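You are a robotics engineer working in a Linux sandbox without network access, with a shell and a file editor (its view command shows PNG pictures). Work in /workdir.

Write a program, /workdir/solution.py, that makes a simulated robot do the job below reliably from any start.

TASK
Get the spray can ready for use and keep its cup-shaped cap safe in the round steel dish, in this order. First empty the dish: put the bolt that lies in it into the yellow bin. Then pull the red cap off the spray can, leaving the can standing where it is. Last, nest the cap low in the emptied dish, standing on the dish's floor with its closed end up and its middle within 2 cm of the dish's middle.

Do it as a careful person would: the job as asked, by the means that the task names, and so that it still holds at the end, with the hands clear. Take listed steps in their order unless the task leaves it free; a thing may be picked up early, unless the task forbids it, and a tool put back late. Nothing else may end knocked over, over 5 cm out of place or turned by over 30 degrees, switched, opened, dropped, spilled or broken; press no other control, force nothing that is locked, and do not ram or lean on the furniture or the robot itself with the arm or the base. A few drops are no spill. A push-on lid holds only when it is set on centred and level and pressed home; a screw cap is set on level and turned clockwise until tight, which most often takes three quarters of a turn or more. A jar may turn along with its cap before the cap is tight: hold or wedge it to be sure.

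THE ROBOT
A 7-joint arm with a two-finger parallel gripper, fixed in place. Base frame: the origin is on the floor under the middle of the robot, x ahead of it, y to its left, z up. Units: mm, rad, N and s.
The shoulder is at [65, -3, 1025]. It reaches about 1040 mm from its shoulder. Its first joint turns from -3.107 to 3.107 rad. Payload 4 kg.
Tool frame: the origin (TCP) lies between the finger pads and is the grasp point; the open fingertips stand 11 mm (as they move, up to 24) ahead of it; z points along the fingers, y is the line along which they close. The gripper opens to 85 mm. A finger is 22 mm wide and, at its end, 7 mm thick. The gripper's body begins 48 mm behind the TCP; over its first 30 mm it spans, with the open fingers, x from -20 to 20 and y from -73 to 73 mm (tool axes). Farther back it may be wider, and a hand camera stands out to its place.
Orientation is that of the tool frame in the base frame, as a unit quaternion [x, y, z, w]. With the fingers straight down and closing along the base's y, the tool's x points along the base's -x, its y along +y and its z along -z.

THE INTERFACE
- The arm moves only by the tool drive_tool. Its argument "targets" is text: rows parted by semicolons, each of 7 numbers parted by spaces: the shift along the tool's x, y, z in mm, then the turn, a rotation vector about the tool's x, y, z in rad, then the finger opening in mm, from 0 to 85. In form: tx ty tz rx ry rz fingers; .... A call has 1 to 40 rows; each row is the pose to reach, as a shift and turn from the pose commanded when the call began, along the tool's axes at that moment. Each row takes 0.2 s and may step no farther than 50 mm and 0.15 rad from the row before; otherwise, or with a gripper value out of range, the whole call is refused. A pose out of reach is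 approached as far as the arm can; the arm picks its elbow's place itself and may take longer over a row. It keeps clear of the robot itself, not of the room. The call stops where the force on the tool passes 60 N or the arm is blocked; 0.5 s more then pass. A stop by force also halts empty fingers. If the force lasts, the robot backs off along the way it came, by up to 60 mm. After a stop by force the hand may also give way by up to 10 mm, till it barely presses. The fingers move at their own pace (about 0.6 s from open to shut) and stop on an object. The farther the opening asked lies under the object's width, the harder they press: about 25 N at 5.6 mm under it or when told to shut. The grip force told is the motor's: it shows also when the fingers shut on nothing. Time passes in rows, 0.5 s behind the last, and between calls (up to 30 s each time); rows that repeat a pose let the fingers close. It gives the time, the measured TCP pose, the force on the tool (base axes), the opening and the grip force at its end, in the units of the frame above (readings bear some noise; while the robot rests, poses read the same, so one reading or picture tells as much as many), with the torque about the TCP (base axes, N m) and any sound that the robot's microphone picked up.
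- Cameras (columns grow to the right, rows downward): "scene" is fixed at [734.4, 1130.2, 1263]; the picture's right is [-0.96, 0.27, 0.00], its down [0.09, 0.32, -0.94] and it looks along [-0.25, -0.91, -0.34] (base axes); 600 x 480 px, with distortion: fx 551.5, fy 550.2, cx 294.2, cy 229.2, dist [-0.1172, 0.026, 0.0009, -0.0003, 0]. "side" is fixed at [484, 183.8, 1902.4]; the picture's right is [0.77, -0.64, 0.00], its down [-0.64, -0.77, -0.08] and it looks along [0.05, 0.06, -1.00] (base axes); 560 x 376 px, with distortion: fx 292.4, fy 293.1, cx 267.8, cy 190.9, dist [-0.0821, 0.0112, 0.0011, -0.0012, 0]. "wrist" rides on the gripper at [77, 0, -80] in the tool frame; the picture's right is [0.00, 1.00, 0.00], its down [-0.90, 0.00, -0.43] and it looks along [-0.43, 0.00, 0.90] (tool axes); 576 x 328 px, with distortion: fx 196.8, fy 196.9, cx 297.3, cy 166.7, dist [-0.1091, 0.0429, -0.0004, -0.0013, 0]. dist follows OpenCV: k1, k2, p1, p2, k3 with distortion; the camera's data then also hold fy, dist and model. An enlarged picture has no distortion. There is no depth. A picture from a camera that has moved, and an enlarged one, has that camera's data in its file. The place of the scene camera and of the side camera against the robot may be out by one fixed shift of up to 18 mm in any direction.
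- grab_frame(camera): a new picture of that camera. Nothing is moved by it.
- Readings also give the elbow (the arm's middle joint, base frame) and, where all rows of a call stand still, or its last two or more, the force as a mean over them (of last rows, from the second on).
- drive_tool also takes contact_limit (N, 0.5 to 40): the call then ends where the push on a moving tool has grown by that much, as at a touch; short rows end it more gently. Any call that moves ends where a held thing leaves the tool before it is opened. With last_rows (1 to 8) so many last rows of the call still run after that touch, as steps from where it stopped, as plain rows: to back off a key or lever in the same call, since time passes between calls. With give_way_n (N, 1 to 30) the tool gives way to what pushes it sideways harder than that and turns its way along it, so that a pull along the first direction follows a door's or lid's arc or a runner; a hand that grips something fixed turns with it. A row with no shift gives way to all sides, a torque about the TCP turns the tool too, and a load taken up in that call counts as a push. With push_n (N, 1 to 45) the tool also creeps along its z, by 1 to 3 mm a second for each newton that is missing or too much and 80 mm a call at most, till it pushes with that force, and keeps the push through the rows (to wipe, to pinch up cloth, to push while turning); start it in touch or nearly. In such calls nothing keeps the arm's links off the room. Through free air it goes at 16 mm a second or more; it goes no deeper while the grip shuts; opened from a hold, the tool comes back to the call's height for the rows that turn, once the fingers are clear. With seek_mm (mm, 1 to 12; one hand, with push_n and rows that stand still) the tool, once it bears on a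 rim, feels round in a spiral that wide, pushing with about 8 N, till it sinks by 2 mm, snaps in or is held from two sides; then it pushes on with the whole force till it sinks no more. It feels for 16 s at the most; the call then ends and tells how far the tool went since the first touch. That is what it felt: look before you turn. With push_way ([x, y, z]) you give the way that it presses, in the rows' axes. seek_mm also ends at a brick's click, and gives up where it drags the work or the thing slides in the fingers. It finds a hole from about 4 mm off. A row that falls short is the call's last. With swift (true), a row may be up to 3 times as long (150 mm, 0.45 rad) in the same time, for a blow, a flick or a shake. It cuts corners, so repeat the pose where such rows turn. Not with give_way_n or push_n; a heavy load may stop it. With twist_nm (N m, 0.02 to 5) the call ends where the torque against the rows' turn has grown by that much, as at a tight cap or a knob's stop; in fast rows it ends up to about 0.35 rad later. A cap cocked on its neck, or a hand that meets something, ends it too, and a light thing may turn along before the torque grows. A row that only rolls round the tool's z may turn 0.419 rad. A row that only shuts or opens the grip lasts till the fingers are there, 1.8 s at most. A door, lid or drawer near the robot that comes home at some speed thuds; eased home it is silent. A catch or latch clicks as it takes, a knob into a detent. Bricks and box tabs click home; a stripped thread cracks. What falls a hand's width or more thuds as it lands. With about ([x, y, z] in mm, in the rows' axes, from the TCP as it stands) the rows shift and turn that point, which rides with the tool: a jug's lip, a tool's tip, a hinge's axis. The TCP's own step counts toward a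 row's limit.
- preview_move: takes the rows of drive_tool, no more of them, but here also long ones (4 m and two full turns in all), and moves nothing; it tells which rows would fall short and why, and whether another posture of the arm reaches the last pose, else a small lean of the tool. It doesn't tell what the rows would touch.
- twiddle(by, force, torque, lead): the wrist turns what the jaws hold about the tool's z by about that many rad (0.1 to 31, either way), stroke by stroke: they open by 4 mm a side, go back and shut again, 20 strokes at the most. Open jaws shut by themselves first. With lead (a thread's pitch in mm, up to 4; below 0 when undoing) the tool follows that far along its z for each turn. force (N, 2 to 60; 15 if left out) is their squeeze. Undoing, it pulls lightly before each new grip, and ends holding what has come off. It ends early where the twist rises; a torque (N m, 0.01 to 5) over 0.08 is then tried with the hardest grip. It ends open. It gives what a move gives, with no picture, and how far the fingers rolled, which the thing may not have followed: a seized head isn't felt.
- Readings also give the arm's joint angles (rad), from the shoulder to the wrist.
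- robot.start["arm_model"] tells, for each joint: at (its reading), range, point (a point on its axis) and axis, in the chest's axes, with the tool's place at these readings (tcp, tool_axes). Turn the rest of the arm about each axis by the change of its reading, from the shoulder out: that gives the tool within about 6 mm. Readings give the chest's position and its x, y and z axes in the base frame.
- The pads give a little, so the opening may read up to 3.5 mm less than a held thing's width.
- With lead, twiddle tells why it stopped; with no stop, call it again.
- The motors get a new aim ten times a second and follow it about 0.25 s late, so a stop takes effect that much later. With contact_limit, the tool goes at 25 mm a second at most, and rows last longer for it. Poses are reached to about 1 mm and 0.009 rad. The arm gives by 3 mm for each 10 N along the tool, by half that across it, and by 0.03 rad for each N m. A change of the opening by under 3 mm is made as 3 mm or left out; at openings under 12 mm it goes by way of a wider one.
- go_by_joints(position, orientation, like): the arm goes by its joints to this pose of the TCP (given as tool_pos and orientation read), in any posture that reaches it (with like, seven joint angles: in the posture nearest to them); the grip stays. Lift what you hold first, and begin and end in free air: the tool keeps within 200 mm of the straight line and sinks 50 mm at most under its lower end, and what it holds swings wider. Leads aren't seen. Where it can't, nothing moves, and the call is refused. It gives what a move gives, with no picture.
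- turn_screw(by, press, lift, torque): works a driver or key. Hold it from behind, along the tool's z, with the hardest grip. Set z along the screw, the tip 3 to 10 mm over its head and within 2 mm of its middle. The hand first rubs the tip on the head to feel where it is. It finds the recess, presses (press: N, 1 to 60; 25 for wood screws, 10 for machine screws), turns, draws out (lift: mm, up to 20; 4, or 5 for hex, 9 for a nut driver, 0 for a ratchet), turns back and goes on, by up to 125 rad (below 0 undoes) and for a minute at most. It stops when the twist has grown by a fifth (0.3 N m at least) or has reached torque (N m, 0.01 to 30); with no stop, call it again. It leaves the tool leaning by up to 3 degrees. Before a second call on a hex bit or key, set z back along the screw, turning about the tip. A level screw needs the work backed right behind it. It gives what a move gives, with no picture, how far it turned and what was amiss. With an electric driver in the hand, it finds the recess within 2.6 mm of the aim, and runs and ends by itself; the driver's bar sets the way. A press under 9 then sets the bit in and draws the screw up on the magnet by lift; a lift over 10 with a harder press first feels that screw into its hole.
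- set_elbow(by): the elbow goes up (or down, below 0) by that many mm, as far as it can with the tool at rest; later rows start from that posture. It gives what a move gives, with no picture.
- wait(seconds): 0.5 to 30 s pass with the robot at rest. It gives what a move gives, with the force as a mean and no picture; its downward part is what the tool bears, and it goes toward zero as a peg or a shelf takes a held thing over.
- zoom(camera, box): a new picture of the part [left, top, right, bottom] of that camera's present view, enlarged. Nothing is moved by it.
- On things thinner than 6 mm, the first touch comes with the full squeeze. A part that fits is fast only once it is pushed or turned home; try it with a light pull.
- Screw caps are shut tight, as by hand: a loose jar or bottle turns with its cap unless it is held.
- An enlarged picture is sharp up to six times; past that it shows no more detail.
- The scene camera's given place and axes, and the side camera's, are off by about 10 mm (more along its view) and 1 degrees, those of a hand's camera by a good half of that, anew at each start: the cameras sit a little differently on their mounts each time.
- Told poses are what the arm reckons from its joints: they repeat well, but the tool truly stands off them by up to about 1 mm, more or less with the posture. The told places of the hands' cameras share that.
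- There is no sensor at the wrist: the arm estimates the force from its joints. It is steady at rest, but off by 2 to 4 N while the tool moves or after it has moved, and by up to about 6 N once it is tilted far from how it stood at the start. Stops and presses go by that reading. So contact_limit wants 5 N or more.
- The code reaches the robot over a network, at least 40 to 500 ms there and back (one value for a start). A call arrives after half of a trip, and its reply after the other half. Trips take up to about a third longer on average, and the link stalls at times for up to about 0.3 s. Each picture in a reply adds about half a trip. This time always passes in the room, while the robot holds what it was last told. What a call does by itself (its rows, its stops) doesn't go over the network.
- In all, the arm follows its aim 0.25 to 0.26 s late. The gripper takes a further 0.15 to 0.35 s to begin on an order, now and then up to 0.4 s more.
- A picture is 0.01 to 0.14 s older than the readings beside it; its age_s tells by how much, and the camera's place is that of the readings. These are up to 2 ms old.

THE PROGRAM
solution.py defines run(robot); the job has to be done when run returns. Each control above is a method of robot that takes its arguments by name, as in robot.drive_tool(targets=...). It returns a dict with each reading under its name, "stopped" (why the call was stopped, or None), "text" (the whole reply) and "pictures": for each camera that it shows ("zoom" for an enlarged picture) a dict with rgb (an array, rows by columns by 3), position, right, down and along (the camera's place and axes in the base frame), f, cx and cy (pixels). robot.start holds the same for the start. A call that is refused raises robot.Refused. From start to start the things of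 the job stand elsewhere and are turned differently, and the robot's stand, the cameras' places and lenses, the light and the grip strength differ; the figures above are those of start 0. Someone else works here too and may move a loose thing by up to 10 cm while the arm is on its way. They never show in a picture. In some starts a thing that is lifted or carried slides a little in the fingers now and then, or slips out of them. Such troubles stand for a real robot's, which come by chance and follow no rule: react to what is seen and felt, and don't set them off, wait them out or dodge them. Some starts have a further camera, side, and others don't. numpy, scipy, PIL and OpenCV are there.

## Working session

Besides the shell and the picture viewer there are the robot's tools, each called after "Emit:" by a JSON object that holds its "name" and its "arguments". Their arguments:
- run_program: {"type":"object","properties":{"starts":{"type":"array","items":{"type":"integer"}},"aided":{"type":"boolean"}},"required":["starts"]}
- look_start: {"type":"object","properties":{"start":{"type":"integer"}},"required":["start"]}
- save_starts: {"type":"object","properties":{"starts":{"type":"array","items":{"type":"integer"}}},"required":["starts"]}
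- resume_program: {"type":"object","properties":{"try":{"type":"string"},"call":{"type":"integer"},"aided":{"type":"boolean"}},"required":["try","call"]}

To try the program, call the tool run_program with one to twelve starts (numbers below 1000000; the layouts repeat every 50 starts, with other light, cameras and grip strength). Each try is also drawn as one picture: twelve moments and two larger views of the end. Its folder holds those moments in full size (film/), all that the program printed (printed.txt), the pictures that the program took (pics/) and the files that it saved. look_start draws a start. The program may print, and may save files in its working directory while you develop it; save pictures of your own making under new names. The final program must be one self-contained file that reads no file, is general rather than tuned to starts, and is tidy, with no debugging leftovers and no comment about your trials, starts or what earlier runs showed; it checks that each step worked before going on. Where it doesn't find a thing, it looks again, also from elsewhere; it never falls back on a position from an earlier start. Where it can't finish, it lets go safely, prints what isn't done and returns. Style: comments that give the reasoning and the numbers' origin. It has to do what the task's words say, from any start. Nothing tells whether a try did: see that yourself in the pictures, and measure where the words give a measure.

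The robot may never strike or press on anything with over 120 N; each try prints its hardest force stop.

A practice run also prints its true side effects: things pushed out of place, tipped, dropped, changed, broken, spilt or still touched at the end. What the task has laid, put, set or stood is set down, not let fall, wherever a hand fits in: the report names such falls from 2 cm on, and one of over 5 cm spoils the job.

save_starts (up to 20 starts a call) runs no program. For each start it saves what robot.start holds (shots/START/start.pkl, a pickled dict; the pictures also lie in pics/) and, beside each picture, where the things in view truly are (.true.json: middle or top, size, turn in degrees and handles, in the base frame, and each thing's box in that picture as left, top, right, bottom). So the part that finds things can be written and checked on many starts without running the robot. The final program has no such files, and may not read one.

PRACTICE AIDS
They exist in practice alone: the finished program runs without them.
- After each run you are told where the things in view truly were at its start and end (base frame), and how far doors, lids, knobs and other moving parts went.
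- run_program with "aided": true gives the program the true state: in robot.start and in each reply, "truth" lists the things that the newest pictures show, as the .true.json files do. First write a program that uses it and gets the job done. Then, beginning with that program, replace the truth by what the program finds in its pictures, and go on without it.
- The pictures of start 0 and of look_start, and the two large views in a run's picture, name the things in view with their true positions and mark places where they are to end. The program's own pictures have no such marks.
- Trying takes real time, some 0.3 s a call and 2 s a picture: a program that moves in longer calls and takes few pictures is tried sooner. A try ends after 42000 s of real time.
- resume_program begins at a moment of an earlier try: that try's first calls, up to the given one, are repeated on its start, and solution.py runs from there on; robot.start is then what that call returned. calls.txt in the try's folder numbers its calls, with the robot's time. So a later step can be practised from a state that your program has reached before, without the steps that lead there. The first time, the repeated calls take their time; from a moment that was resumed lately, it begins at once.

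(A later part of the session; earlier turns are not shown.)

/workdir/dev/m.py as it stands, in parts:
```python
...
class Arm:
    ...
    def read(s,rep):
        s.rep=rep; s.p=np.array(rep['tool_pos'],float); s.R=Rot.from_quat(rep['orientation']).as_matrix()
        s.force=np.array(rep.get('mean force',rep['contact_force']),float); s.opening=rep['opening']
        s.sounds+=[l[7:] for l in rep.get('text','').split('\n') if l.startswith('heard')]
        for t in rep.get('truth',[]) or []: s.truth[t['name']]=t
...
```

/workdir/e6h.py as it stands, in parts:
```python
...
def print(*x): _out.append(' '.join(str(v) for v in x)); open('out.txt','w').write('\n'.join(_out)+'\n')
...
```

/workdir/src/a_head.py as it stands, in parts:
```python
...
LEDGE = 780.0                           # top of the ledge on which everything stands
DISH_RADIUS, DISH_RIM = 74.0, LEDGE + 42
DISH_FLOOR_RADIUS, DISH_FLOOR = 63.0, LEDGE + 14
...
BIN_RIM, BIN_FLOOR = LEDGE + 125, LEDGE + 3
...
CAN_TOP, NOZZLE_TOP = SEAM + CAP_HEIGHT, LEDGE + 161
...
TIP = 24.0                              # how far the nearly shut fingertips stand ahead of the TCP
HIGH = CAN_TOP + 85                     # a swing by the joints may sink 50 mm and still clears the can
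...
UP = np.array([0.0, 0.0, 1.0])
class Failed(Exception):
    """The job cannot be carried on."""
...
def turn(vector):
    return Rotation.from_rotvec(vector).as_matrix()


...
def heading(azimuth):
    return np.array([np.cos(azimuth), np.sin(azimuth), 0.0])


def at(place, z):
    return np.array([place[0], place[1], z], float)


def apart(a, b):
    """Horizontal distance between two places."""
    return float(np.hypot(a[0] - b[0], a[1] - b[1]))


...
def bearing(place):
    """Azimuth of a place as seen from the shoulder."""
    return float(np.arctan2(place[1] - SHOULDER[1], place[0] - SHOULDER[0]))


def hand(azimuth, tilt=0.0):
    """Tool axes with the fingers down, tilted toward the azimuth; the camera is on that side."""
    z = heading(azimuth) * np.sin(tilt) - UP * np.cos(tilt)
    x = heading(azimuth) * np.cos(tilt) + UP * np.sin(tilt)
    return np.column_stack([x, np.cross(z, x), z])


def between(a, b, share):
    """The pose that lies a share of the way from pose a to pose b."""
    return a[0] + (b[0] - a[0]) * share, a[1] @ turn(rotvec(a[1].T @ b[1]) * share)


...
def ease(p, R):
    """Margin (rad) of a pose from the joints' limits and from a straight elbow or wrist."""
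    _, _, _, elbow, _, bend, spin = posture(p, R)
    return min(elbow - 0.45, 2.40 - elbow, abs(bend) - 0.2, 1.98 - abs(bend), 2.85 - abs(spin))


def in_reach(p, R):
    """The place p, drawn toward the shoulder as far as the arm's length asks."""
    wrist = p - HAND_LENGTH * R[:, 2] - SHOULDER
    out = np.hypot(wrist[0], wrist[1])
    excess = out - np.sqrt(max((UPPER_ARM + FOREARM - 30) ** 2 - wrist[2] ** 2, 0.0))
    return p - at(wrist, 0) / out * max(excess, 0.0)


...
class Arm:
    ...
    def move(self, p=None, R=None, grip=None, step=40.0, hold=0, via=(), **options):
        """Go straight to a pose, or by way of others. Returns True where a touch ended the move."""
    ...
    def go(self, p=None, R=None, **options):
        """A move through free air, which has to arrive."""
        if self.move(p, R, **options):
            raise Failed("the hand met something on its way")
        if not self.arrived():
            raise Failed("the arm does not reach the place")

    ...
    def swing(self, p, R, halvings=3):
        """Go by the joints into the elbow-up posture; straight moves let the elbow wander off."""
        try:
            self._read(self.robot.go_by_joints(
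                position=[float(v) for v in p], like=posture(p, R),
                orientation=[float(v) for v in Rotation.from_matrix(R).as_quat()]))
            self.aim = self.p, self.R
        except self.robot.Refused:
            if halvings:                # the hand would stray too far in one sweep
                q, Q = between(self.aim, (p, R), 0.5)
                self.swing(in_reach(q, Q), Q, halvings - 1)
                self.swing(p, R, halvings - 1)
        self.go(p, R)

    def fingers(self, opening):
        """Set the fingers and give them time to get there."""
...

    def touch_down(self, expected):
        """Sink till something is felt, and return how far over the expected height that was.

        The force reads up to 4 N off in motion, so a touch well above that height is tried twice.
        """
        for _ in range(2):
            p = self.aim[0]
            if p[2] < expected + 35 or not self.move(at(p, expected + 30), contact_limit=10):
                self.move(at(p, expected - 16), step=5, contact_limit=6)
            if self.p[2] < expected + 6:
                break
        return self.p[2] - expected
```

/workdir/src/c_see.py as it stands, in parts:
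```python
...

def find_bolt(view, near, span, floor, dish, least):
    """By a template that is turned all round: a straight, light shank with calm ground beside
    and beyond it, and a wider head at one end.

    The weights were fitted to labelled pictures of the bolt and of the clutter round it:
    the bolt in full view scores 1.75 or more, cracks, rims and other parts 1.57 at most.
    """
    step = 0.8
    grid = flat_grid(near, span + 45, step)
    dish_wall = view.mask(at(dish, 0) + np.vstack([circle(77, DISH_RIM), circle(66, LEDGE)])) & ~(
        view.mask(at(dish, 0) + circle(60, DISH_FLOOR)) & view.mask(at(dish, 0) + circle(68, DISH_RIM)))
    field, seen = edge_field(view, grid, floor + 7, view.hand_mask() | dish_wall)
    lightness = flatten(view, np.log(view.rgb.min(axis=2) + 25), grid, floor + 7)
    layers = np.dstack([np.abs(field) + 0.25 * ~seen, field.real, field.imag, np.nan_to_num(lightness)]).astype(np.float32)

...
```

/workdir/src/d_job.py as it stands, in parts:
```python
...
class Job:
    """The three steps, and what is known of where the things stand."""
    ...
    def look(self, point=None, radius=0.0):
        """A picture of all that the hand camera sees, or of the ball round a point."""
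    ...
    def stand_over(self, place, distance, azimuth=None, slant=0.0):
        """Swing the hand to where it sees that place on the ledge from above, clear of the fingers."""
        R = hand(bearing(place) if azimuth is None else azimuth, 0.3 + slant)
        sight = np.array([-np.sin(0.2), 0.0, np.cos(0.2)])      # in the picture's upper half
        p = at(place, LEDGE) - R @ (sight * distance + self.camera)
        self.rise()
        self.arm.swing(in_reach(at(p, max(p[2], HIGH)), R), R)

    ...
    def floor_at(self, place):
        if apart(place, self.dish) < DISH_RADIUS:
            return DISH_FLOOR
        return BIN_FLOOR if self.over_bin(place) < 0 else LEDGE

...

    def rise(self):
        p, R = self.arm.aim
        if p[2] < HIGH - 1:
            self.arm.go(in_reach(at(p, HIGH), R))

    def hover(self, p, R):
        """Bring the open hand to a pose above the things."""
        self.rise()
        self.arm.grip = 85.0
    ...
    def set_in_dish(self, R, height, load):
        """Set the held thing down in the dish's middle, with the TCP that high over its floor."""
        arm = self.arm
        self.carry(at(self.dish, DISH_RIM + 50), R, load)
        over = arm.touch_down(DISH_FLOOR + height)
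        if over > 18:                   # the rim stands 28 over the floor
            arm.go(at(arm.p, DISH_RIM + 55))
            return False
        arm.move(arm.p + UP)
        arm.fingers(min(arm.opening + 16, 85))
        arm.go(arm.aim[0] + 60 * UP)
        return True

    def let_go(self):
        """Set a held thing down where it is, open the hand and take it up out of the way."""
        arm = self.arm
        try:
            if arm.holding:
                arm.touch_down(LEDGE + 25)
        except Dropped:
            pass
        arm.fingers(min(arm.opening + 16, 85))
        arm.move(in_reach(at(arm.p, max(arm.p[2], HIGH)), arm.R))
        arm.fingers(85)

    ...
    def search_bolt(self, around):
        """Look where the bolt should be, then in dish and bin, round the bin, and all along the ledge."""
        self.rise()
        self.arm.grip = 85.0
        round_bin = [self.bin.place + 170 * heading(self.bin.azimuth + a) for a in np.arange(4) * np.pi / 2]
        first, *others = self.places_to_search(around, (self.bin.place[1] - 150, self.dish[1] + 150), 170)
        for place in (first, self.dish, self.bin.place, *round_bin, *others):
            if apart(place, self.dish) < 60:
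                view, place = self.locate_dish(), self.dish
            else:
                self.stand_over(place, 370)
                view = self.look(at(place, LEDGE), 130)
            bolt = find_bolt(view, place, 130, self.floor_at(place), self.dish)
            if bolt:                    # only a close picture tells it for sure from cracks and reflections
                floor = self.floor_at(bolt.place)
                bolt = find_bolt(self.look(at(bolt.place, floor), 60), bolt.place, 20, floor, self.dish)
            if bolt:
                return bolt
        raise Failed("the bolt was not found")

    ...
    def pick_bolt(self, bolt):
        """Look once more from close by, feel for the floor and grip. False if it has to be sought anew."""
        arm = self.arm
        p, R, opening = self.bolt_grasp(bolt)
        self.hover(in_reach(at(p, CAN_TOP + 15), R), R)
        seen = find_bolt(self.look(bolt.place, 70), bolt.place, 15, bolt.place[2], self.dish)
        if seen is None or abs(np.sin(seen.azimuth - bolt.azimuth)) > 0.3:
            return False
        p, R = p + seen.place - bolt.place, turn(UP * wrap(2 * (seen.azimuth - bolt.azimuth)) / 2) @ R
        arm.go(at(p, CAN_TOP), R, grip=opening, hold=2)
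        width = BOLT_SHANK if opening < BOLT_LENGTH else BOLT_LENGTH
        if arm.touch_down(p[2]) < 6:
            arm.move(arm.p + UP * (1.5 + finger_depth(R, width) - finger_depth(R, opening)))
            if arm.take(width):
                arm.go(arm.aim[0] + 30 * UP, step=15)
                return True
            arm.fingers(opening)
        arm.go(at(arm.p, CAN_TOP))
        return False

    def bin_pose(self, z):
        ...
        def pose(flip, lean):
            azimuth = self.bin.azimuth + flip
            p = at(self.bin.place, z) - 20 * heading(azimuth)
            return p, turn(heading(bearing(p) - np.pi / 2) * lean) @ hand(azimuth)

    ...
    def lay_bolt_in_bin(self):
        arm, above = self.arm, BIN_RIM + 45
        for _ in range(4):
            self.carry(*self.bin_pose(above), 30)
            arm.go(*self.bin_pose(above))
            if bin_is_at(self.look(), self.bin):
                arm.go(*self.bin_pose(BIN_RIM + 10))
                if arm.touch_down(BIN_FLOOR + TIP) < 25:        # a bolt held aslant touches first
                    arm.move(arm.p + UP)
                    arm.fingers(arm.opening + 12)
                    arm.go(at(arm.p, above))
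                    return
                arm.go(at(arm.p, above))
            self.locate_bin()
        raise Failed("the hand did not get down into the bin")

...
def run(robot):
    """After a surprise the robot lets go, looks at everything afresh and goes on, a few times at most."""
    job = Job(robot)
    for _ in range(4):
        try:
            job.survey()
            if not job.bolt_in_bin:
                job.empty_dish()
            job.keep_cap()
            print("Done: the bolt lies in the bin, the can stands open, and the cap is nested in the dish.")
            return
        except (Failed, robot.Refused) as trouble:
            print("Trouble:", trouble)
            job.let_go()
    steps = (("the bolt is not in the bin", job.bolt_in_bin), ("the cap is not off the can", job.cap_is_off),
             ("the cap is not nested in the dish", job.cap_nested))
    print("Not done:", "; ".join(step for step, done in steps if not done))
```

```bash
cd /workdir && python - <<'E'
def sub(f,a,b,n=1):
    s=open(f).read(); assert s.count(a)>=1,(f,a); open(f,'w').write(s.replace(a,b) if n==0 else s.replace(a,b,n))
A,C,D='src/a_head.py','src/c_see.py','src/d_job.py'
sub(A,'''                self.swing(p, R, halvings - 1)
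        self.go(p, R)
''','''                self.swing(p, R, halvings - 1)
        if self.move(p, R):
            raise Failed("the hand met something on its way")
''')
sub(A,'''def between(a, b, share):''','''def leant(p, R, angle):
    """The tool axes R with the fingers tipped away from the shoulder, which eases the wrist."""
    return turn(heading(bearing(p) - np.pi / 2) * angle) @ R


def between(a, b, share):''')
sub(A,'''    def touch_down(self, expected):
        """Sink till something is felt, and return how far over the expected height that was.

        The force reads up to 4 N off in motion, so a touch well above that height is tried twice.
        """
        for _ in range(2):
            p = self.aim[0]
            if p[2] < expected + 35 or not self.move(at(p, expected + 30), contact_limit=10):
                self.move(at(p, expected - 16), step=5, contact_limit=6)
            if self.p[2] < expected + 6:
                break
        return self.p[2] - expected
''','''    def touch_down(self, expected):
        """Sink toward a place till something is felt, and return how far over it that was.

        The force reads up to 4 N off in motion, so a touch well above the place is tried twice.
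        """
        for _ in range(2):
            if self.aim[0][2] < expected[2] + 35 or not self.move(expected + 30 * UP, contact_limit=10):
                self.move(expected - 16 * UP, step=5, contact_limit=6)
            if self.p[2] < expected[2] + 6:
                break
        return self.p[2] - expected[2]
''')
sub(D,"arm.touch_down(DISH_FLOOR + height)","arm.touch_down(at(self.dish, DISH_FLOOR + height))")
sub(D,"arm.touch_down(LEDGE + 25)","arm.touch_down(at(arm.p, LEDGE + 25))")
sub(D,"arm.touch_down(p[2]) < 6","arm.touch_down(p) < 6")
sub(D,"arm.touch_down(BIN_FLOOR + TIP) < 25:        #","arm.touch_down(at(arm.aim[0], BIN_FLOOR + TIP)) < 25:       #")
sub(D,"arm.go(at(p, CAN_TOP), R, grip=opening, hold=2)","arm.go(in_reach(at(p, CAN_TOP), R), R, grip=opening, hold=2)")
sub(D,'''        arm.go(at(arm.p, CAN_TOP))
        return False''','''        self.rise()
        return False''')
sub(D,"return p, turn(heading(bearing(p) - np.pi / 2) * lean) @ hand(azimuth)","return p, leant(p, hand(azimuth), lean)")
sub(D,'''    def rise(self):
        p, R = self.arm.aim
        if p[2] < HIGH - 1:
            self.arm.go(in_reach(at(p, HIGH), R))
''','''    def rise(self):
        """Straight up from among the things, and on to the height for swings."""
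        p, R = self.arm.aim
        if p[2] < HIGH - 1:
            Q = max((leant(p, R, angle) for angle in (0, 0.2, 0.4, 0.6)),
                    key=lambda Q: min(ease(in_reach(at(p, HIGH), Q), Q), 0))
            self.arm.go(in_reach(at(p, HIGH), Q), Q, via=[(in_reach(at(p, BIN_RIM), R), R)] if p[2] < BIN_RIM - 20 else [])
''')
sub(D,'''        round_bin = [self.bin.place + 170 * heading(self.bin.azimuth + a) for a in np.arange(4) * np.pi / 2]
''','''        round_bin = [self.bin.place + 170 * heading(self.bin.azimuth + a) for a in np.arange(4) * np.pi / 2]
        round_bin = [place for place in round_bin if place[0] > self.dish[0] - LEDGE_HALF_WIDTH]
''')
sub(D,'''            bolt = find_bolt(view, place, 130, self.floor_at(place), self.dish)
            if bolt:                    # only a close picture tells it for sure from cracks and reflections
                floor = self.floor_at(bolt.place)
                bolt = find_bolt(self.look(at(bolt.place, floor), 60), bolt.place, 20, floor, self.dish)
''','''            bolt = find_bolt(view, place, 130, self.floor_at(place), self.dish, BOLT_LIKELY)
            if bolt:                    # only a close picture tells it for sure from cracks and reflections
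                floor = self.floor_at(bolt.place)
                if floor == LEDGE and apart(bolt.place, place) > 50:
                    self.stand_over(bolt.place, 370)
                bolt = find_bolt(self.look(at(bolt.place, floor), 60), bolt.place, 20, floor, self.dish,
                                 BOLT_LIKELY if floor == BIN_FLOOR else BOLT_SURE)
''')
sub(D,"bolt.place, 15, bolt.place[2], self.dish)","bolt.place, 15, bolt.place[2], self.dish, BOLT_LIKELY)")
sub(C,'''def find_bolt(view, near, span, floor, dish, least):''','''# The bolt's template was fitted to labelled pictures. The bolt in full view scores 1.75 or more;
# cracks, rims and other parts stay under 1.6, and all that is in the bare bin under 1.3.
BOLT_LIKELY, BOLT_SURE = 1.4, 1.62


def find_bolt(view, near, span, floor, dish, least):''')
sub(C,'''    and beyond it, and a wider head at one end.

    The weights were fitted to labelled pictures of the bolt and of the clutter round it:
    the bolt in full view scores 1.75 or more, cracks, rims and other parts 1.57 at most.
    """''','''    and beyond it, and a wider head at one end."""''')
sub(A,'''DISH_RADIUS, DISH_RIM =''','''LEDGE_HALF_WIDTH = 140.0                # the dish stands midway on it
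DISH_RADIUS, DISH_RIM =''')
sub(D,'''    job = Job(robot)
    for _ in range(4):''','''    job, troubles = Job(robot), []
    while len(troubles) < 5 and len(set(troubles)) > len(troubles) - 2:''')
sub(D,'''            print("Trouble:", trouble)
''','''            print("Trouble:", trouble)
            troubles.append(str(trouble))
''')
E
./mk see final && grep -c note solution.py; python -c "
import solution"
```

```text
0
```

Emit:
{"name": "run_program", "arguments": {"starts": [10,12,14,15,16,17]}}

```text
start 10: the program ran to its end; ended at 134 s after 86 calls; force stops 0; side effects: none; picture: runs/043_start10/film.png
truly, at the start (base frame, mm): bolt middle [535.0, 200.0, 803.0], turned -90.0 degrees; parts bin middle [522.0, -173.0, 842.0], turned -145.0 degrees; penetrating oil can middle [529.0, 543.0, 861.0], turned -2.0 degrees; lid middle [529.0, 543.0, 933.0], turned -2.0 degrees; parts dish top [535.0, 200.0, 794.0], turned -90.0 degrees; steel parts dish middle [535.0, 200.0, 801.0], turned -90.0 degrees
truly, at the end (base frame, mm): bolt middle [538.0, -195.0, 793.0], turned -57.0 degrees; parts bin middle [522.0, -173.0, 843.0], turned -145.0 degrees; penetrating oil can middle [531.0, 549.0, 861.0], turned -12.0 degrees; lid middle [536.0, 201.0, 817.0], turned -11.0 degrees; parts dish top [535.0, 200.0, 794.0], turned -90.0 degrees; steel parts dish middle [535.0, 200.0, 801.0], turned -90.0 degrees
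Done: the bolt lies in the bin, the can stands open, and the cap is nested in the dish.

start 12: the program ran to its end; ended at 125 s after 84 calls; force stops 0; side effects: none; picture: runs/043_start12/film.png
truly, at the start (base frame, mm): bolt middle [485.0, 200.0, 803.0], turned -90.0 degrees; parts bin middle [478.0, -120.0, 842.0], turned 89.0 degrees; penetrating oil can middle [480.0, 498.0, 861.0], turned -9.0 degrees; lid middle [480.0, 498.0, 933.0], turned -9.0 degrees; parts dish top [485.0, 200.0, 794.0], turned -90.0 degrees; steel parts dish middle [485.0, 200.0, 801.0], turned -90.0 degrees
truly, at the end (base frame, mm): bolt middle [459.0, -119.0, 793.0], turned 178.0 degrees; parts bin middle [478.0, -120.0, 843.0], turned 89.0 degrees; penetrating oil can middle [480.0, 500.0, 861.0], turned -10.0 degrees; lid middle [486.0, 200.0, 817.0], turned -49.0 degrees; parts dish top [485.0, 200.0, 794.0], turned -90.0 degrees; steel parts dish middle [485.0, 200.0, 801.0], turned -90.0 degrees
Done: the bolt lies in the bin, the can stands open, and the cap is nested in the dish.

start 14: the program ran to its end; ended at 127 s after 83 calls; force stops 0; side effects: none; picture: runs/043_start14/film.png
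truly, at the start (base frame, mm): bolt middle [485.0, 200.0, 803.0], turned -90.0 degrees; parts bin middle [528.0, -57.0, 842.0], turned 9.0 degrees; penetrating oil can middle [441.0, 355.0, 861.0], turned -12.0 degrees; lid middle [441.0, 355.0, 933.0], turned -12.0 degrees; parts dish top [485.0, 200.0, 794.0], turned -90.0 degrees; steel parts dish middle [485.0, 200.0, 801.0], turned -90.0 degrees
truly, at the end (base frame, mm): bolt middle [533.0, -77.0, 793.0], turned -83.0 degrees; parts bin middle [528.0, -57.0, 843.0], turned 9.0 degrees; penetrating oil can middle [441.0, 357.0, 861.0], turned -14.0 degrees; lid middle [489.0, 199.0, 817.0], turned -51.0 degrees; parts dish top [485.0, 200.0, 794.0], turned -90.0 degrees; steel parts dish middle [485.0, 200.0, 801.0], turned -90.0 degrees
Done: the bolt lies in the bin, the can stands open, and the cap is nested in the dish.

start 15: the program ran to its end; ended at 137 s after 84 calls; force stops 0; side effects: none; picture: runs/043_start15/film.png
truly, at the start (base frame, mm): bolt middle [535.0, 200.0, 803.0], turned -90.0 degrees; parts bin middle [567.0, -282.0, 842.0], turned -5.0 degrees; penetrating oil can middle [508.0, 618.0, 861.0], turned 97.0 degrees; lid middle [508.0, 618.0, 933.0], turned 97.0 degrees; parts dish top [535.0, 200.0, 794.0], turned -90.0 degrees
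truly, at the end (base frame, mm): bolt middle [564.0, -304.0, 793.0], turned -95.0 degrees; parts bin middle [567.0, -282.0, 843.0], turned -5.0 degrees; penetrating oil can middle [507.0, 619.0, 861.0], turned 96.0 degrees; lid middle [537.0, 201.0, 817.0], turned 97.0 degrees; parts dish top [535.0, 200.0, 794.0], turned -90.0 degrees; steel parts dish middle [535.0, 200.0, 801.0], turned -90.0 degrees
Done: the bolt lies in the bin, the can stands open, and the cap is nested in the dish.

start 16: the program ran to its end; ended at 129 s after 85 calls; force stops 0; side effects: none; picture: runs/043_start16/film.png
truly, at the start (base frame, mm): bolt middle [535.0, 200.0, 803.0], turned -90.0 degrees; parts bin middle [516.0, -317.0, 842.0], turned 102.0 degrees; penetrating oil can middle [575.0, 588.0, 861.0], turned 72.0 degrees; lid middle [575.0, 588.0, 933.0], turned 72.0 degrees; parts dish top [535.0, 200.0, 794.0], turned -90.0 degrees
truly, at the end (base frame, mm): bolt middle [496.0, -322.0, 793.0], turned -169.0 degrees; parts bin middle [516.0, -317.0, 843.0], turned 102.0 degrees; penetrating oil can middle [574.0, 589.0, 861.0], turned 72.0 degrees; lid middle [535.0, 203.0, 817.0], turned 75.0 degrees; parts dish top [535.0, 200.0, 794.0], turned -90.0 degrees; steel parts dish middle [535.0, 200.0, 801.0], turned -90.0 degrees
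Done: the bolt lies in the bin, the can stands open, and the cap is nested in the dish.

start 17: the program ran to its end; ended at 145 s after 84 calls; force stops 0; side effects: none; picture: runs/043_start17/film.png
truly, at the start (base frame, mm): bolt middle [485.0, 200.0, 803.0], turned -90.0 degrees; parts bin middle [451.0, -134.0, 842.0], turned 40.0 degrees; penetrating oil can middle [505.0, 426.0, 861.0], turned -76.0 degrees; lid middle [505.0, 426.0, 933.0], turned -76.0 degrees; parts dish top [485.0, 200.0, 794.0], turned -90.0 degrees
truly, at the end (base frame, mm): bolt middle [460.0, -148.0, 793.0], turned -51.0 degrees; parts bin middle [451.0, -134.0, 843.0], turned 40.0 degrees; penetrating oil can middle [504.0, 428.0, 861.0], turned -76.0 degrees; lid middle [486.0, 200.0, 817.0], turned -119.0 degrees; parts dish top [485.0, 200.0, 794.0], turned -90.0 degrees; steel parts dish middle [485.0, 200.0, 801.0], turned -90.0 degrees
Done: the bolt lies in the bin, the can stands open, and the cap is nested in the dish.
```

```bash
cd /workdir && cp solution.py sol_043.py && ./mk see ""
```

```text
(no output)
```

Emit:
{"name": "run_program", "arguments": {"starts": [18,19,20,21,22,23,24,25,26,27,28,29], "aided": true}}

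```text
start 18: the program ran to its end; ended at 212 s after 145 calls; force stops 0; side effects: none; picture: runs/044_start18/film.png
truly, at the start (base frame, mm): bolt middle [535.0, 250.0, 803.0], turned -90.0 degrees; parts bin middle [532.0, -215.0, 842.0], turned 92.0 degrees; penetrating oil can middle [595.0, 624.0, 861.0], turned 171.0 degrees; lid middle [595.0, 624.0, 933.0], turned 171.0 degrees; parts dish top [535.0, 250.0, 794.0], turned -90.0 degrees
truly, at the end (base frame, mm): bolt middle [509.0, -221.0, 792.0], turned -178.0 degrees; parts bin middle [532.0, -215.0, 843.0], turned 92.0 degrees; penetrating oil can middle [593.0, 627.0, 861.0], turned 168.0 degrees; lid middle [538.0, 253.0, 817.0], turned 173.0 degrees; parts dish top [535.0, 250.0, 794.0], turned -90.0 degrees; steel parts dish middle [535.0, 250.0, 801.0], turned -90.0 degrees
Done: the bolt lies in the bin, the can stands open, and the cap is nested in the dish.

start 19: the program ran to its end; ended at 158 s after 84 calls; force stops 0; side effects: none; picture: runs/044_start19/film.png
truly, at the start (base frame, mm): bolt middle [535.0, 200.0, 803.0], turned -90.0 degrees; parts bin middle [498.0, -251.0, 842.0], turned -20.0 degrees; penetrating oil can middle [482.0, 607.0, 861.0], turned 97.0 degrees; lid middle [482.0, 607.0, 933.0], turned 97.0 degrees; parts dish top [535.0, 200.0, 794.0], turned -90.0 degrees
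truly, at the end (base frame, mm): bolt middle [490.0, -270.0, 793.0], turned -112.0 degrees; parts bin middle [498.0, -251.0, 843.0], turned -20.0 degrees; penetrating oil can middle [481.0, 608.0, 861.0], turned 96.0 degrees; lid middle [535.0, 202.0, 817.0], turned 92.0 degrees; parts dish top [535.0, 200.0, 794.0], turned -90.0 degrees; steel parts dish middle [535.0, 200.0, 801.0], turned -90.0 degrees
Done: the bolt lies in the bin, the can stands open, and the cap is nested in the dish.

start 20: the program ran to its end; ended at 127 s after 86 calls; force stops 0; side effects: none; picture: runs/044_start20/film.png
truly, at the start (base frame, mm): bolt middle [585.0, 250.0, 803.0], turned -90.0 degrees; parts bin middle [583.0, 27.0, 842.0], turned 162.0 degrees; penetrating oil can middle [660.0, 401.0, 861.0], turned 130.0 degrees; lid middle [660.0, 401.0, 933.0], turned 130.0 degrees; parts dish top [585.0, 250.0, 794.0], turned -90.0 degrees
truly, at the end (base frame, mm): bolt middle [573.0, 7.0, 793.0], turned -109.0 degrees; parts bin middle [583.0, 27.0, 843.0], turned 162.0 degrees; penetrating oil can middle [659.0, 404.0, 861.0], turned 130.0 degrees; lid middle [588.0, 252.0, 817.0], turned 99.0 degrees; parts dish top [585.0, 250.0, 794.0], turned -90.0 degrees; steel parts dish middle [585.0, 250.0, 801.0], turned -90.0 degrees
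Done: the bolt lies in the bin, the can stands open, and the cap is nested in the dish.

start 21: the program ran to its end; ended at 153 s after 84 calls; force stops 0; side effects: none; picture: runs/044_start21/film.png
truly, at the start (base frame, mm): bolt middle [585.0, 200.0, 803.0], turned -90.0 degrees; parts bin middle [547.0, -307.0, 842.0], turned -151.0 degrees; penetrating oil can middle [620.0, 361.0, 861.0], turned -70.0 degrees; lid middle [620.0, 361.0, 933.0], turned -70.0 degrees; parts dish top [585.0, 200.0, 794.0], turned -90.0 degrees
truly, at the end (base frame, mm): bolt middle [552.0, -320.0, 793.0], turned -62.0 degrees; parts bin middle [547.0, -307.0, 843.0], turned -151.0 degrees; penetrating oil can middle [620.0, 361.0, 861.0], turned -70.0 degrees; lid middle [586.0, 200.0, 817.0], turned -83.0 degrees; parts dish top [585.0, 200.0, 794.0], turned -90.0 degrees; steel parts dish middle [585.0, 200.0, 801.0], turned -90.0 degrees
Done: the bolt lies in the bin, the can stands open, and the cap is nested in the dish.

start 22: the program ran to its end; ended at 797 s after 464 calls; force stops 0; side effects: none; picture: runs/044_start22/film.png
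truly, at the start (base frame, mm): bolt middle [585.0, 250.0, 803.0], turned -90.0 degrees; parts bin middle [551.0, -226.0, 842.0], turned 62.0 degrees; penetrating oil can middle [610.0, 418.0, 861.0], turned -14.0 degrees; lid middle [610.0, 418.0, 933.0], turned -14.0 degrees; parts dish top [585.0, 250.0, 794.0], turned -90.0 degrees
truly, at the end (base frame, mm): bolt middle [530.0, -217.0, 793.0], turned 152.0 degrees; parts bin middle [551.0, -226.0, 843.0], turned 62.0 degrees; penetrating oil can middle [613.0, 425.0, 861.0], turned -8.0 degrees; lid middle [612.0, 425.0, 932.0], turned -9.0 degrees; parts dish top [585.0, 250.0, 794.0], turned -90.0 degrees; steel parts dish middle [585.0, 250.0, 801.0], turned -90.0 degrees
Trouble: the cap did not come off
Trouble: the cap did not come off
Trouble: the cap did not come off
Not done: the cap is not off the can; the cap is not nested in the dish

start 23: the program ran to its end; ended at 249 s after 144 calls; force stops 0; side effects: none; picture: runs/044_start23/film.png
truly, at the start (base frame, mm): bolt middle [485.0, 250.0, 803.0], turned -90.0 degrees; parts bin middle [480.0, -113.0, 842.0], turned -158.0 degrees; penetrating oil can middle [414.0, 502.0, 861.0], turned -77.0 degrees; lid middle [414.0, 502.0, 933.0], turned -77.0 degrees; parts dish top [485.0, 250.0, 794.0], turned -90.0 degrees; steel parts dish middle [485.0, 250.0, 801.0], turned -90.0 degrees
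truly, at the end (base frame, mm): bolt middle [484.0, -129.0, 791.0], turned -72.0 degrees; parts bin middle [480.0, -113.0, 843.0], turned -158.0 degrees; penetrating oil can middle [415.0, 506.0, 861.0], turned -81.0 degrees; lid middle [484.0, 249.0, 817.0], turned -114.0 degrees; parts dish top [485.0, 250.0, 794.0], turned -90.0 degrees; steel parts dish middle [485.0, 250.0, 801.0], turned -90.0 degrees
Done: the bolt lies in the bin, the can stands open, and the cap is nested in the dish.

start 24: the program ran to its end; ended at 154 s after 99 calls; force stops 0; side effects: none; picture: runs/044_start24/film.png
truly, at the start (base frame, mm): bolt middle [535.0, 200.0, 803.0], turned -90.0 degrees; parts bin middle [521.0, -18.0, 842.0], turned -63.0 degrees; penetrating oil can middle [619.0, 371.0, 861.0], turned -56.0 degrees; lid middle [619.0, 371.0, 933.0], turned -56.0 degrees; parts dish top [535.0, 200.0, 794.0], turned -90.0 degrees
truly, at the end (base frame, mm): bolt middle [501.0, -26.0, 793.0], turned -155.0 degrees; parts bin middle [521.0, -18.0, 843.0], turned -63.0 degrees; penetrating oil can middle [619.0, 374.0, 861.0], turned -56.0 degrees; lid middle [538.0, 200.0, 817.0], turned -53.0 degrees; parts dish top [535.0, 200.0, 794.0], turned -90.0 degrees; steel parts dish middle [535.0, 200.0, 801.0], turned -90.0 degrees
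Done: the bolt lies in the bin, the can stands open, and the cap is nested in the dish.

start 25: the program ran to its end; ended at 148 s after 84 calls; force stops 0; side effects: none; picture: runs/044_start25/film.png
truly, at the start (base frame, mm): bolt middle [535.0, 150.0, 803.0], turned -90.0 degrees; parts bin middle [468.0, -163.0, 842.0], turned -179.0 degrees; penetrating oil can middle [520.0, 483.0, 861.0], turned 41.0 degrees; lid middle [520.0, 483.0, 933.0], turned 41.0 degrees; parts dish top [535.0, 150.0, 794.0], turned -90.0 degrees; steel parts dish middle [535.0, 150.0, 801.0], turned -90.0 degrees
truly, at the end (base frame, mm): bolt middle [466.0, -183.0, 793.0], turned -90.0 degrees; parts bin middle [468.0, -163.0, 843.0], turned -179.0 degrees; penetrating oil can middle [518.0, 486.0, 861.0], turned 40.0 degrees; lid middle [537.0, 151.0, 817.0], turned 11.0 degrees; parts dish top [535.0, 150.0, 794.0], turned -90.0 degrees; steel parts dish middle [535.0, 150.0, 801.0], turned -90.0 degrees
Done: the bolt lies in the bin, the can stands open, and the cap is nested in the dish.

start 26: the program ran to its end; ended at 912 s after 632 calls; force stops 0; side effects: none; picture: runs/044_start26/film.png
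truly, at the start (base frame, mm): bolt middle [585.0, 250.0, 803.0], turned -90.0 degrees; parts bin middle [609.0, -110.0, 842.0], turned 165.0 degrees; penetrating oil can middle [579.0, 586.0, 861.0], turned -57.0 degrees; lid middle [579.0, 586.0, 933.0], turned -57.0 degrees; parts dish top [585.0, 250.0, 794.0], turned -90.0 degrees
truly, at the end (base frame, mm): bolt middle [643.0, -114.0, 791.0], turned -152.0 degrees; parts bin middle [612.0, -111.0, 843.0], turned 164.0 degrees; penetrating oil can middle [574.0, 599.0, 861.0], turned -49.0 degrees; lid middle [573.0, 599.0, 932.0], turned -49.0 degrees; parts dish top [585.0, 250.0, 794.0], turned -90.0 degrees; steel parts dish middle [585.0, 250.0, 801.0], turned -90.0 degrees
Trouble: the bolt could not be brought into the bin
Trouble: the cap did not come off
Trouble: the cap did not come off
Trouble: the cap did not come off
Not done: the cap is not off the can; the cap is not nested in the dish

start 27: the program ran to its end; ended at 261 s after 152 calls; force stops 0; side effects: none; picture: runs/044_start27/film.png
truly, at the start (base frame, mm): bolt middle [535.0, 150.0, 803.0], turned -90.0 degrees; parts bin middle [513.0, -250.0, 842.0], turned -123.0 degrees; penetrating oil can middle [643.0, 512.0, 861.0], turned 114.0 degrees; lid middle [643.0, 512.0, 933.0], turned 114.0 degrees; parts dish top [535.0, 150.0, 794.0], turned -90.0 degrees
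truly, at the end (base frame, mm): bolt middle [496.0, -237.0, 790.0], turned -29.0 degrees; parts bin middle [513.0, -250.0, 843.0], turned -123.0 degrees; penetrating oil can middle [640.0, 516.0, 861.0], turned 113.0 degrees; lid middle [533.0, 144.0, 817.0], turned 177.0 degrees; parts dish top [535.0, 150.0, 794.0], turned -90.0 degrees; steel parts dish middle [535.0, 150.0, 801.0], turned -90.0 degrees
Done: the bolt lies in the bin, the can stands open, and the cap is nested in the dish.

start 28: the program ran to its end; ended at 200 s after 119 calls; force stops 0; side effects: none; picture: runs/044_start28/film.png
truly, at the start (base frame, mm): bolt middle [535.0, 150.0, 803.0], turned -90.0 degrees; parts bin middle [522.0, -339.0, 842.0], turned 172.0 degrees; penetrating oil can middle [632.0, 320.0, 861.0], turned -165.0 degrees; lid middle [632.0, 320.0, 933.0], turned -165.0 degrees; parts dish top [535.0, 150.0, 794.0], turned -90.0 degrees; steel parts dish middle [535.0, 150.0, 801.0], turned -90.0 degrees
truly, at the end (base frame, mm): bolt middle [525.0, -318.0, 790.0], turned -94.0 degrees; parts bin middle [522.0, -339.0, 843.0], turned 172.0 degrees; penetrating oil can middle [632.0, 322.0, 861.0], turned -165.0 degrees; lid middle [539.0, 148.0, 817.0], turned -175.0 degrees; parts dish top [535.0, 150.0, 794.0], turned -90.0 degrees; steel parts dish middle [535.0, 150.0, 801.0], turned -90.0 degrees
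Done: the bolt lies in the bin, the can stands open, and the cap is nested in the dish.

start 29: the program ran to its end; ended at 216 s after 146 calls; force stops 0; side effects: none; picture: runs/044_start29/film.png
truly, at the start (base frame, mm): bolt middle [535.0, 200.0, 803.0], turned -90.0 degrees; parts bin middle [506.0, -230.0, 842.0], turned -139.0 degrees; penetrating oil can middle [636.0, 519.0, 861.0], turned -83.0 degrees; lid middle [636.0, 519.0, 933.0], turned -83.0 degrees; parts dish top [535.0, 200.0, 794.0], turned -90.0 degrees; steel parts dish middle [535.0, 200.0, 801.0], turned -90.0 degrees
truly, at the end (base frame, mm): bolt middle [517.0, -241.0, 793.0], turned -49.0 degrees; parts bin middle [506.0, -230.0, 843.0], turned -139.0 degrees; penetrating oil can middle [643.0, 511.0, 861.0], turned -77.0 degrees; lid middle [536.0, 202.0, 817.0], turned -85.0 degrees; parts dish top [535.0, 200.0, 794.0], turned -90.0 degrees; steel parts dish middle [535.0, 200.0, 801.0], turned -90.0 degrees
Done: the bolt lies in the bin, the can stands open, and the cap is nested in the dish.
```

```bash
cd /workdir; for s in 18 22 23 24 26 27 28 29; do f=runs/044_start$s/out.txt; echo "$s: pry-sights $(grep -c 'zoom sight_cap/pry' $f) picks $(grep -c 'zoom pick_bolt' $f) pops $(grep -c pop $f) snaps $(grep -c snap $f) thud $(grep -c thud $f) grip $(grep press_and_roll $f | head -1 | sed -E 's/.* o ([0-9.]+ [0-9.]+).*/\1/')"; done; n=$(grep -m1 'zoom sight_cap/pry' runs/044_start22/out.txt | cut -d' ' -f1); awk -v a=$n '$1>=a-3 && $1<=a+16' runs/044_start22/out.txt | sed -E 's/ j \[[^]]*\]//; s/ +/ /g' | cut -c1-170
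```

```text
18: pry-sights 1 picks 2 pops 1 snaps 0 thud 1 grip 65.5 19.9
22: pry-sights 18 picks 1 pops 0 snaps 0 thud 0 grip 65.2 17.3
23: pry-sights 3 picks 2 pops 1 snaps 0 thud 0 grip 66.0 7.3
24: pry-sights 1 picks 2 pops 1 snaps 0 thud 0 grip 65.9 19.9
26: pry-sights 18 picks 12 pops 1 snaps 1 thud 2 grip 65.7 20.5
27: pry-sights 1 picks 2 pops 1 snaps 0 thud 0 grip 66.0 19.7
28: pry-sights 1 picks 3 pops 1 snaps 0 thud 0 grip 66.0 17.9
29: pry-sights 4 picks 1 pops 1 snaps 0 thud 0 grip 66.0 17.6
40 84s approach_cap/uncap [576.8 403.8 987.4] F [ 0.3 -0.7 1.1] o 85.3 0.0 l [610, 418, 933]/0 c [610, 418, 861]/0 
41 zoom sight_cap/approach_cap
42 89s pry/uncap [606.3 415. 926.3] F [-0.5 -0.5 0.6] o 85.3 0.1 l [610, 418, 933]/0 c [610, 418, 861]/0 
43 zoom sight_cap/pry
44 91s pry/uncap [605.6 415.7 925.2] F [-0.6 -0.6 -0.2] o 85.3 0.1 l [610, 418, 933]/0 c [610, 418, 861]/0 
45 94s pry/uncap [605.7 414.8 926.6] F [ 0.3 -1.8 1.5] o 65.2 17.2 l [610, 419, 933]/0 c [610, 418, 861]/0 
46 95s shift/press_and_roll [605.8 415.1 926.6] F [-1. -4. 7.6] o 65.2 17.3 l [610, 419, 933]/0 c [610, 418, 861]/0 
47 97s shift/press_and_roll [605.9 414.6 926.5] F [-1.6 -3.7 9. ] o 65.2 16.9 l [611, 418, 933]/0 c [610, 418, 861]/0 
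48 98s shift/press_and_roll [606.4 414.3 926.4] F [-0.6 -4.8 9.1] o 65.2 17.9 l [611, 418, 933]/0 c [611, 418, 861]/0 
49 100s shift/press_and_roll [605.9 415.5 925.1] F [-0.7 -4.9 8.8] o 65.5 17.6 l [610, 419, 933]/1 c [610, 420, 861]/0 
50 103s shift/press_and_roll [605.3 416.2 923.4] F [ 1. -0.7 1.1] o 66.1 10.7 l [610, 420, 933]/1 c [610, 421, 861]/0 STOP stopped in row 3: the held thing left the tool;
51 104s shift/press_and_roll [605.8 415.8 923.6] F [ 0.5 -2.2 5. ] o 66.1 10.9 l [610, 419, 933]/1 c [610, 421, 861]/0 
52 106s shift/press_and_roll [605.9 415.7 922.6] F [-0.6 -2.6 8. ] o 66.7 12.4 l [611, 419, 933]/2 c [610, 420, 861]/0 
53 108s shift/press_and_roll [606.2 414.5 922.1] F [ 0.4 -3.1 7.2] o 67.6 14.8 l [611, 418, 933]/2 c [610, 420, 861]/1 
54 109s shift/press_and_roll [606.6 414. 921.5] F [ 0.6 -4.9 7.5] o 68.4 16.4 l [611, 417, 934]/2 c [611, 419, 861]/1 
55 112s shift/pry [605.8 415.2 918.4] F [0.3 0.2 0.7] o 66.1 16.1 l [610, 418, 933]/1 c [611, 419, 861]/0 
56 114s pry/uncap [605.8 415.1 919.3] F [ 0.4 -0.5 -0.3] o 85.3 0.0 l [611, 416, 933]/1 c [611, 417, 861]/0 
57 115s uncap/keep_cap [ 561.6 397.9 1001.6] F [ 1.5 0.2 -1.3] o 85.3 0.0 l [611, 416, 933]/1 c [611, 417, 861]/0 
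58 117s rise/approach_cap [ 561.5 398.8 1041. ] F [1. 0.3 0. ] o 85.3 0.1 l [611, 416, 933]/1 c [611, 417, 861]/0 
59 118s swing/approach_cap [ 539.6 390.9 1043.3] F [ 0.8 0. -1.2] o 85.3 0.1 l [611, 416, 933]/1 c [611, 417, 861]/0 
```

```bash
cd /workdir && cat > dev/pry.py <<'E'
import sys,re,glob
for d in sys.argv[1:]:
    L=[l for l in open(d+'/out.txt') if l[0].isdigit()]; print(d); cur=None
    for l in L:
        if 'zoom sight_cap/pry' in l: cur=[]; continue
        if cur is None or ' zoom ' in l: continue
        m=re.search(r'\[([^\]]*)\] F \[([^\]]*)\] o (\S+) (\S+) .* l \[([^\]]*)\]/(\d+) c \[([^\]]*)\]/(\d+)(.*)',l)
        if 'press_and_roll' in l:
            p=list(map(float,m[1].split())); F=list(map(float,m[2].split()))
            cur.append('%.0f:%.0f/%.0f%s%s%s'%(p[2]-900,F[2],float(m[4]),'' if m[6]=='0' and m[8]=='0' else '(%s,%s)'%(m[6],m[8]),'P' if 'pop' in m[9] else 'N' if 'snap' in m[9] else '','s' if 'STOP' in m[9] else ''))
        elif cur: print('  ',l.split()[0],' '.join(cur)); cur=None
E
python dev/pry.py runs/044_start{22,26} | awk 'NR<=9 || (NR>=20 && NR<=29)' | cut -c1-170; python dev/pry.py runs/044_start{23,29,18,19,20,21,24,25,27,28} | cut -c1-170 | grep -v ^runs; head -c 1500 e7.py
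```

```text
runs/044_start22
   55 27:8/17 26:9/17 26:9/18 25:9/18(1,0) 23:1/11(1,0)s 24:5/11(1,0) 23:8/12(2,0) 22:7/15(2,1) 22:8/16(2,1)
   75 25:5/11(1,0) 25:4/11(1,1) 24:4/17 24:6/18(2,1) 25:6/17(3,3) 26:5/18(5,4) 26:6/17(6,6)
   99 26:10/28 26:12/29 26:14/29 26:14/29 25:14/29 25:1/29(1,1)s 25:15/29(1,1)s 24:0/29(1,1)s 24:13/28(2,2) 23:14/29(3,3) 23:13/29(3,3)
   122 25:8/29 25:11/29 25:12/28 25:12/29 25:11/29(1,1) 25:12/29(1,1) 26:13/29(2,2) 26:12/29(4,4) 26:1/29(6,6)s 26:13/28(6,6)
   145 25:11/28 26:14/29 25:14/28(1,1) 25:14/29(1,1) 24:14/28(1,1) 24:2/29(1,1)s 25:14/29(3,3)s 24:0/29(4,4)s 24:14/29(4,4) 23:16/29(4,4)
   170 26:9/29 26:12/29 25:12/28 25:11/28 25:13/29 25:13/28(1,1) 26:0/29(3,3)s 26:13/29(3,3) 26:1/29(4,4)s 26:15/29(4,4) 26:0/29(6,6)s 26:12/29(6,6)
   197 26:7/17 26:8/17 25:8/18 24:2/10s 24:7/10 22:8/13 22:8/14(1,1) 22:6/16(1,1) 22:10/17(2,2)
   219 26:4/17 26:7/18 26:6/17(1,0) 26:7/17(1,1) 25:-0/10(1,1)s 24:6/13(1,1) 24:6/13(1,1) 24:7/14(2,2) 23:8/16(3,3)
runs/044_start26
   228 26:7/20 26:9/20 25:10/20 25:11/21 24:9/20(1,0)P 23:9/21(2,0)N 23:10/21(2,1) 22:2/16(3,2)s 23:10/20(4,2)
   249 26:6/12(1,0) 26:8/12(1,0) 26:7/12(1,1) 24:6/19(1,0) 24:8/20(1,1) 25:8/20(3,2) 25:7/20(4,4) 26:8/20(5,5)
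   273 26:11/41 26:15/41 26:17/41(1,0) 26:19/40(0,1) 25:18/41 25:18/41(1,1) 25:18/40(1,1) 26:1/41(3,3)s 26:20/41(3,3) 26:2/41(5,5)s 25:19/41(5,5)s
   295 26:10/41 26:15/41 26:17/41(1,1) 25:18/41 25:18/41(1,1) 25:19/41(1,1) 25:18/41(2,2) 26:18/41(4,4) 27:19/41(6,6)
   319 26:12/41 26:16/41(1,1) 25:17/41(1,1) 25:19/41(1,1) 25:18/41(1,1) 25:19/41(1,1) 25:18/41(2,2) 25:2/41(3,3)s 25:20/41(3,3)s 25:0/40(4,4)s 24:19/41(5,5)s
   341 25:10/41 25:14/41(1,1) 25:16/41(1,1) 25:17/41 25:17/41(1,1) 25:18/41(1,1) 25:18/41(2,2) 25:20/41(4,4) 26:19/41(5,5)
   369 26:7/20 26:9/21 26:9/20 25:9/21 25:10/21(1,1) 24:2/14(1,1)s 23:9/16 22:10/18(1,1) 22:10/20(2,2) 23:10/20(4,4)
   392 25:6/20 25:8/20 25:9/20 25:9/20(1,1) 24:8/21(1,1) 23:1/13(1,1)s 22:9/16(1,1) 23:9/18(2,2) 23:10/18(3,3) 23:9/19(4,4)
   416 25:11/40 26:15/41(1,1) 26:17/41(1,1) 25:17/41 25:19/41 25:19/41(1,1) 25:2/41(2,2)s 25:20/41(2,2)s 24:4/42(2,2)s 25:19/41(4,4) 25:20/41(5,5)
   71 26:2/7 25:2/7(1,1) 24:3/8(1,1) 24:1/8(2,2)s 24:1/9(2,2)s 25:3/9(3,3) 25:2/9(4,4) 24:2/10(5,5)
   93 25:3/7 24:3/7 23:1/8s 23:2/9(1,1) 23:1/9(1,1)s 23:3/8(1,1) 23:3/10(2,2) 23:3/10(3,3) 24:3/10(5,5)
   113 25:6/21 25:9/21 25:9/20(1,1) 25:8/21(2,0)P 25:7/21(3,0) 26:9/20(4,0) 26:9/21(5,0)
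   57 26:5/18 26:7/18 26:8/18 25:7/18 24:8/19 24:7/19(1,0) 23:-1/12(2,2)s 24:6/18(3,2) 24:9/18(4,4) 23:1/14(4,4)s 23:9/15(4,4)
   77 26:4/9 26:4/10 25:4/11(1,1) 26:5/11(2,2) 26:4/13(3,3) 26:5/13(5,5) 27:5/13(6,6)
   99 24:6/31 24:10/31 24:10/31(1,1) 24:11/30 23:11/31 22:10/30(1,1) 22:12/31(1,1) 23:13/31(3,2) 23:13/31(4,3)
   120 25:6/31 25:9/31(1,1) 25:11/31(1,1) 25:12/31(1,1) 23:11/31(2,0)P 23:10/30(3,0) 22:10/30(3,0) 22:12/31(4,1)
   101 25:6/20 25:8/20 25:9/20 25:10/20 24:10/20(1,1) 24:9/21(1,1)P 24:10/21(3,0) 24:11/20(5,0) 25:10/19(6,0)
   53 25:6/18 26:7/19 26:9/18(1,1) 25:6/19(2,1)P 26:9/18(3,0) 26:9/14(5,0) 27:9/15(6,0)
   55 26:7/19 26:8/19 26:10/19 25:10/20 25:9/19(1,0)P 25:9/19(2,0) 25:1/13(4,0)s 25:9/13(4,0)s 24:9/12(4,0)
   53 26:9/19 25:12/20 25:12/20(1,1) 24:11/19(2,0)P 23:8/20(3,0) 23:10/20(3,0) 23:12/20(5,0)
   68 25:7/20 26:10/20 25:9/20 24:11/20(1,0)P 25:10/20(2,0) 25:9/19(4,0) 26:10/19(5,0)
   53 25:6/20 25:9/20 24:8/20 23:7/20(1,0)P 22:7/21(4,1) 21:8/21(4,0) 21:8/22(5,1)
   72 25:4/20 25:6/20 25:7/19 24:5/19 24:5/21(1,1) 22:7/21(2,0)P 22:6/21(2,0) 22:8/22(4,0) 23:5/21(6,0)
   88 25:4/18 25:7/18 25:6/18 24:6/18(1,0)P 24:7/18(3,0) 24:7/12(4,0) 24:9/13(5,0)
def trial(name,C0,out,rho,dz):
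    snd.clear(); sg=1 if (np.array(T[KAN]['centre'])-C0)@side>0 else -1
    z=910-np.mean(line(out)); grip_at(z,out,0,sg*rho); s2('start '+name); 
    G=a.rep['grasp_force']; f0=a.rep['contact_force'][2]; t=rho; k=-1; P=0
    q=lambda t,dz=dz: pose(fw*sg*t,z,dz)
    if not loose():
        for k in range(5):
            t=rho+.04*k
            path([q(t),q(t)] if k==0 else [q(t-.03),q(t-.02),q(t-.01),q(t)]); s2(f'  k {k}')
            if k==0: P=a.rep['contact_force'][2]-f0
            if loose(): break
    res=[name,'G %.0f P %.0f'%(G,P),'POP' if loose() else '---',k,'tilt',T[KAN]['tilt']]
    path([q(t,0),q(t,0)]); path([q((t+rho)/2,0),q(rho,0)]); s2('  relax'); res+=[T[KAN]['tilt']]
    a.move(grip=a.rep['opening']+4,hold=3); s2('  ease'); a.move(grip=85,hold=2); s2('  open')
    after(res)
def run(robot):
    to_can2(robot); C0=np.array(T['lid']['centre'])
    try:
        for out in (13,9):
            for rho in (0.06,0.12):
              for dz in (-8,-16):
                trial(f'o{out} r{rho} dz{dz}',C0,out,rho,dz)
    except SystemExit: pass
    a.move(grip=85,hold=2)
```

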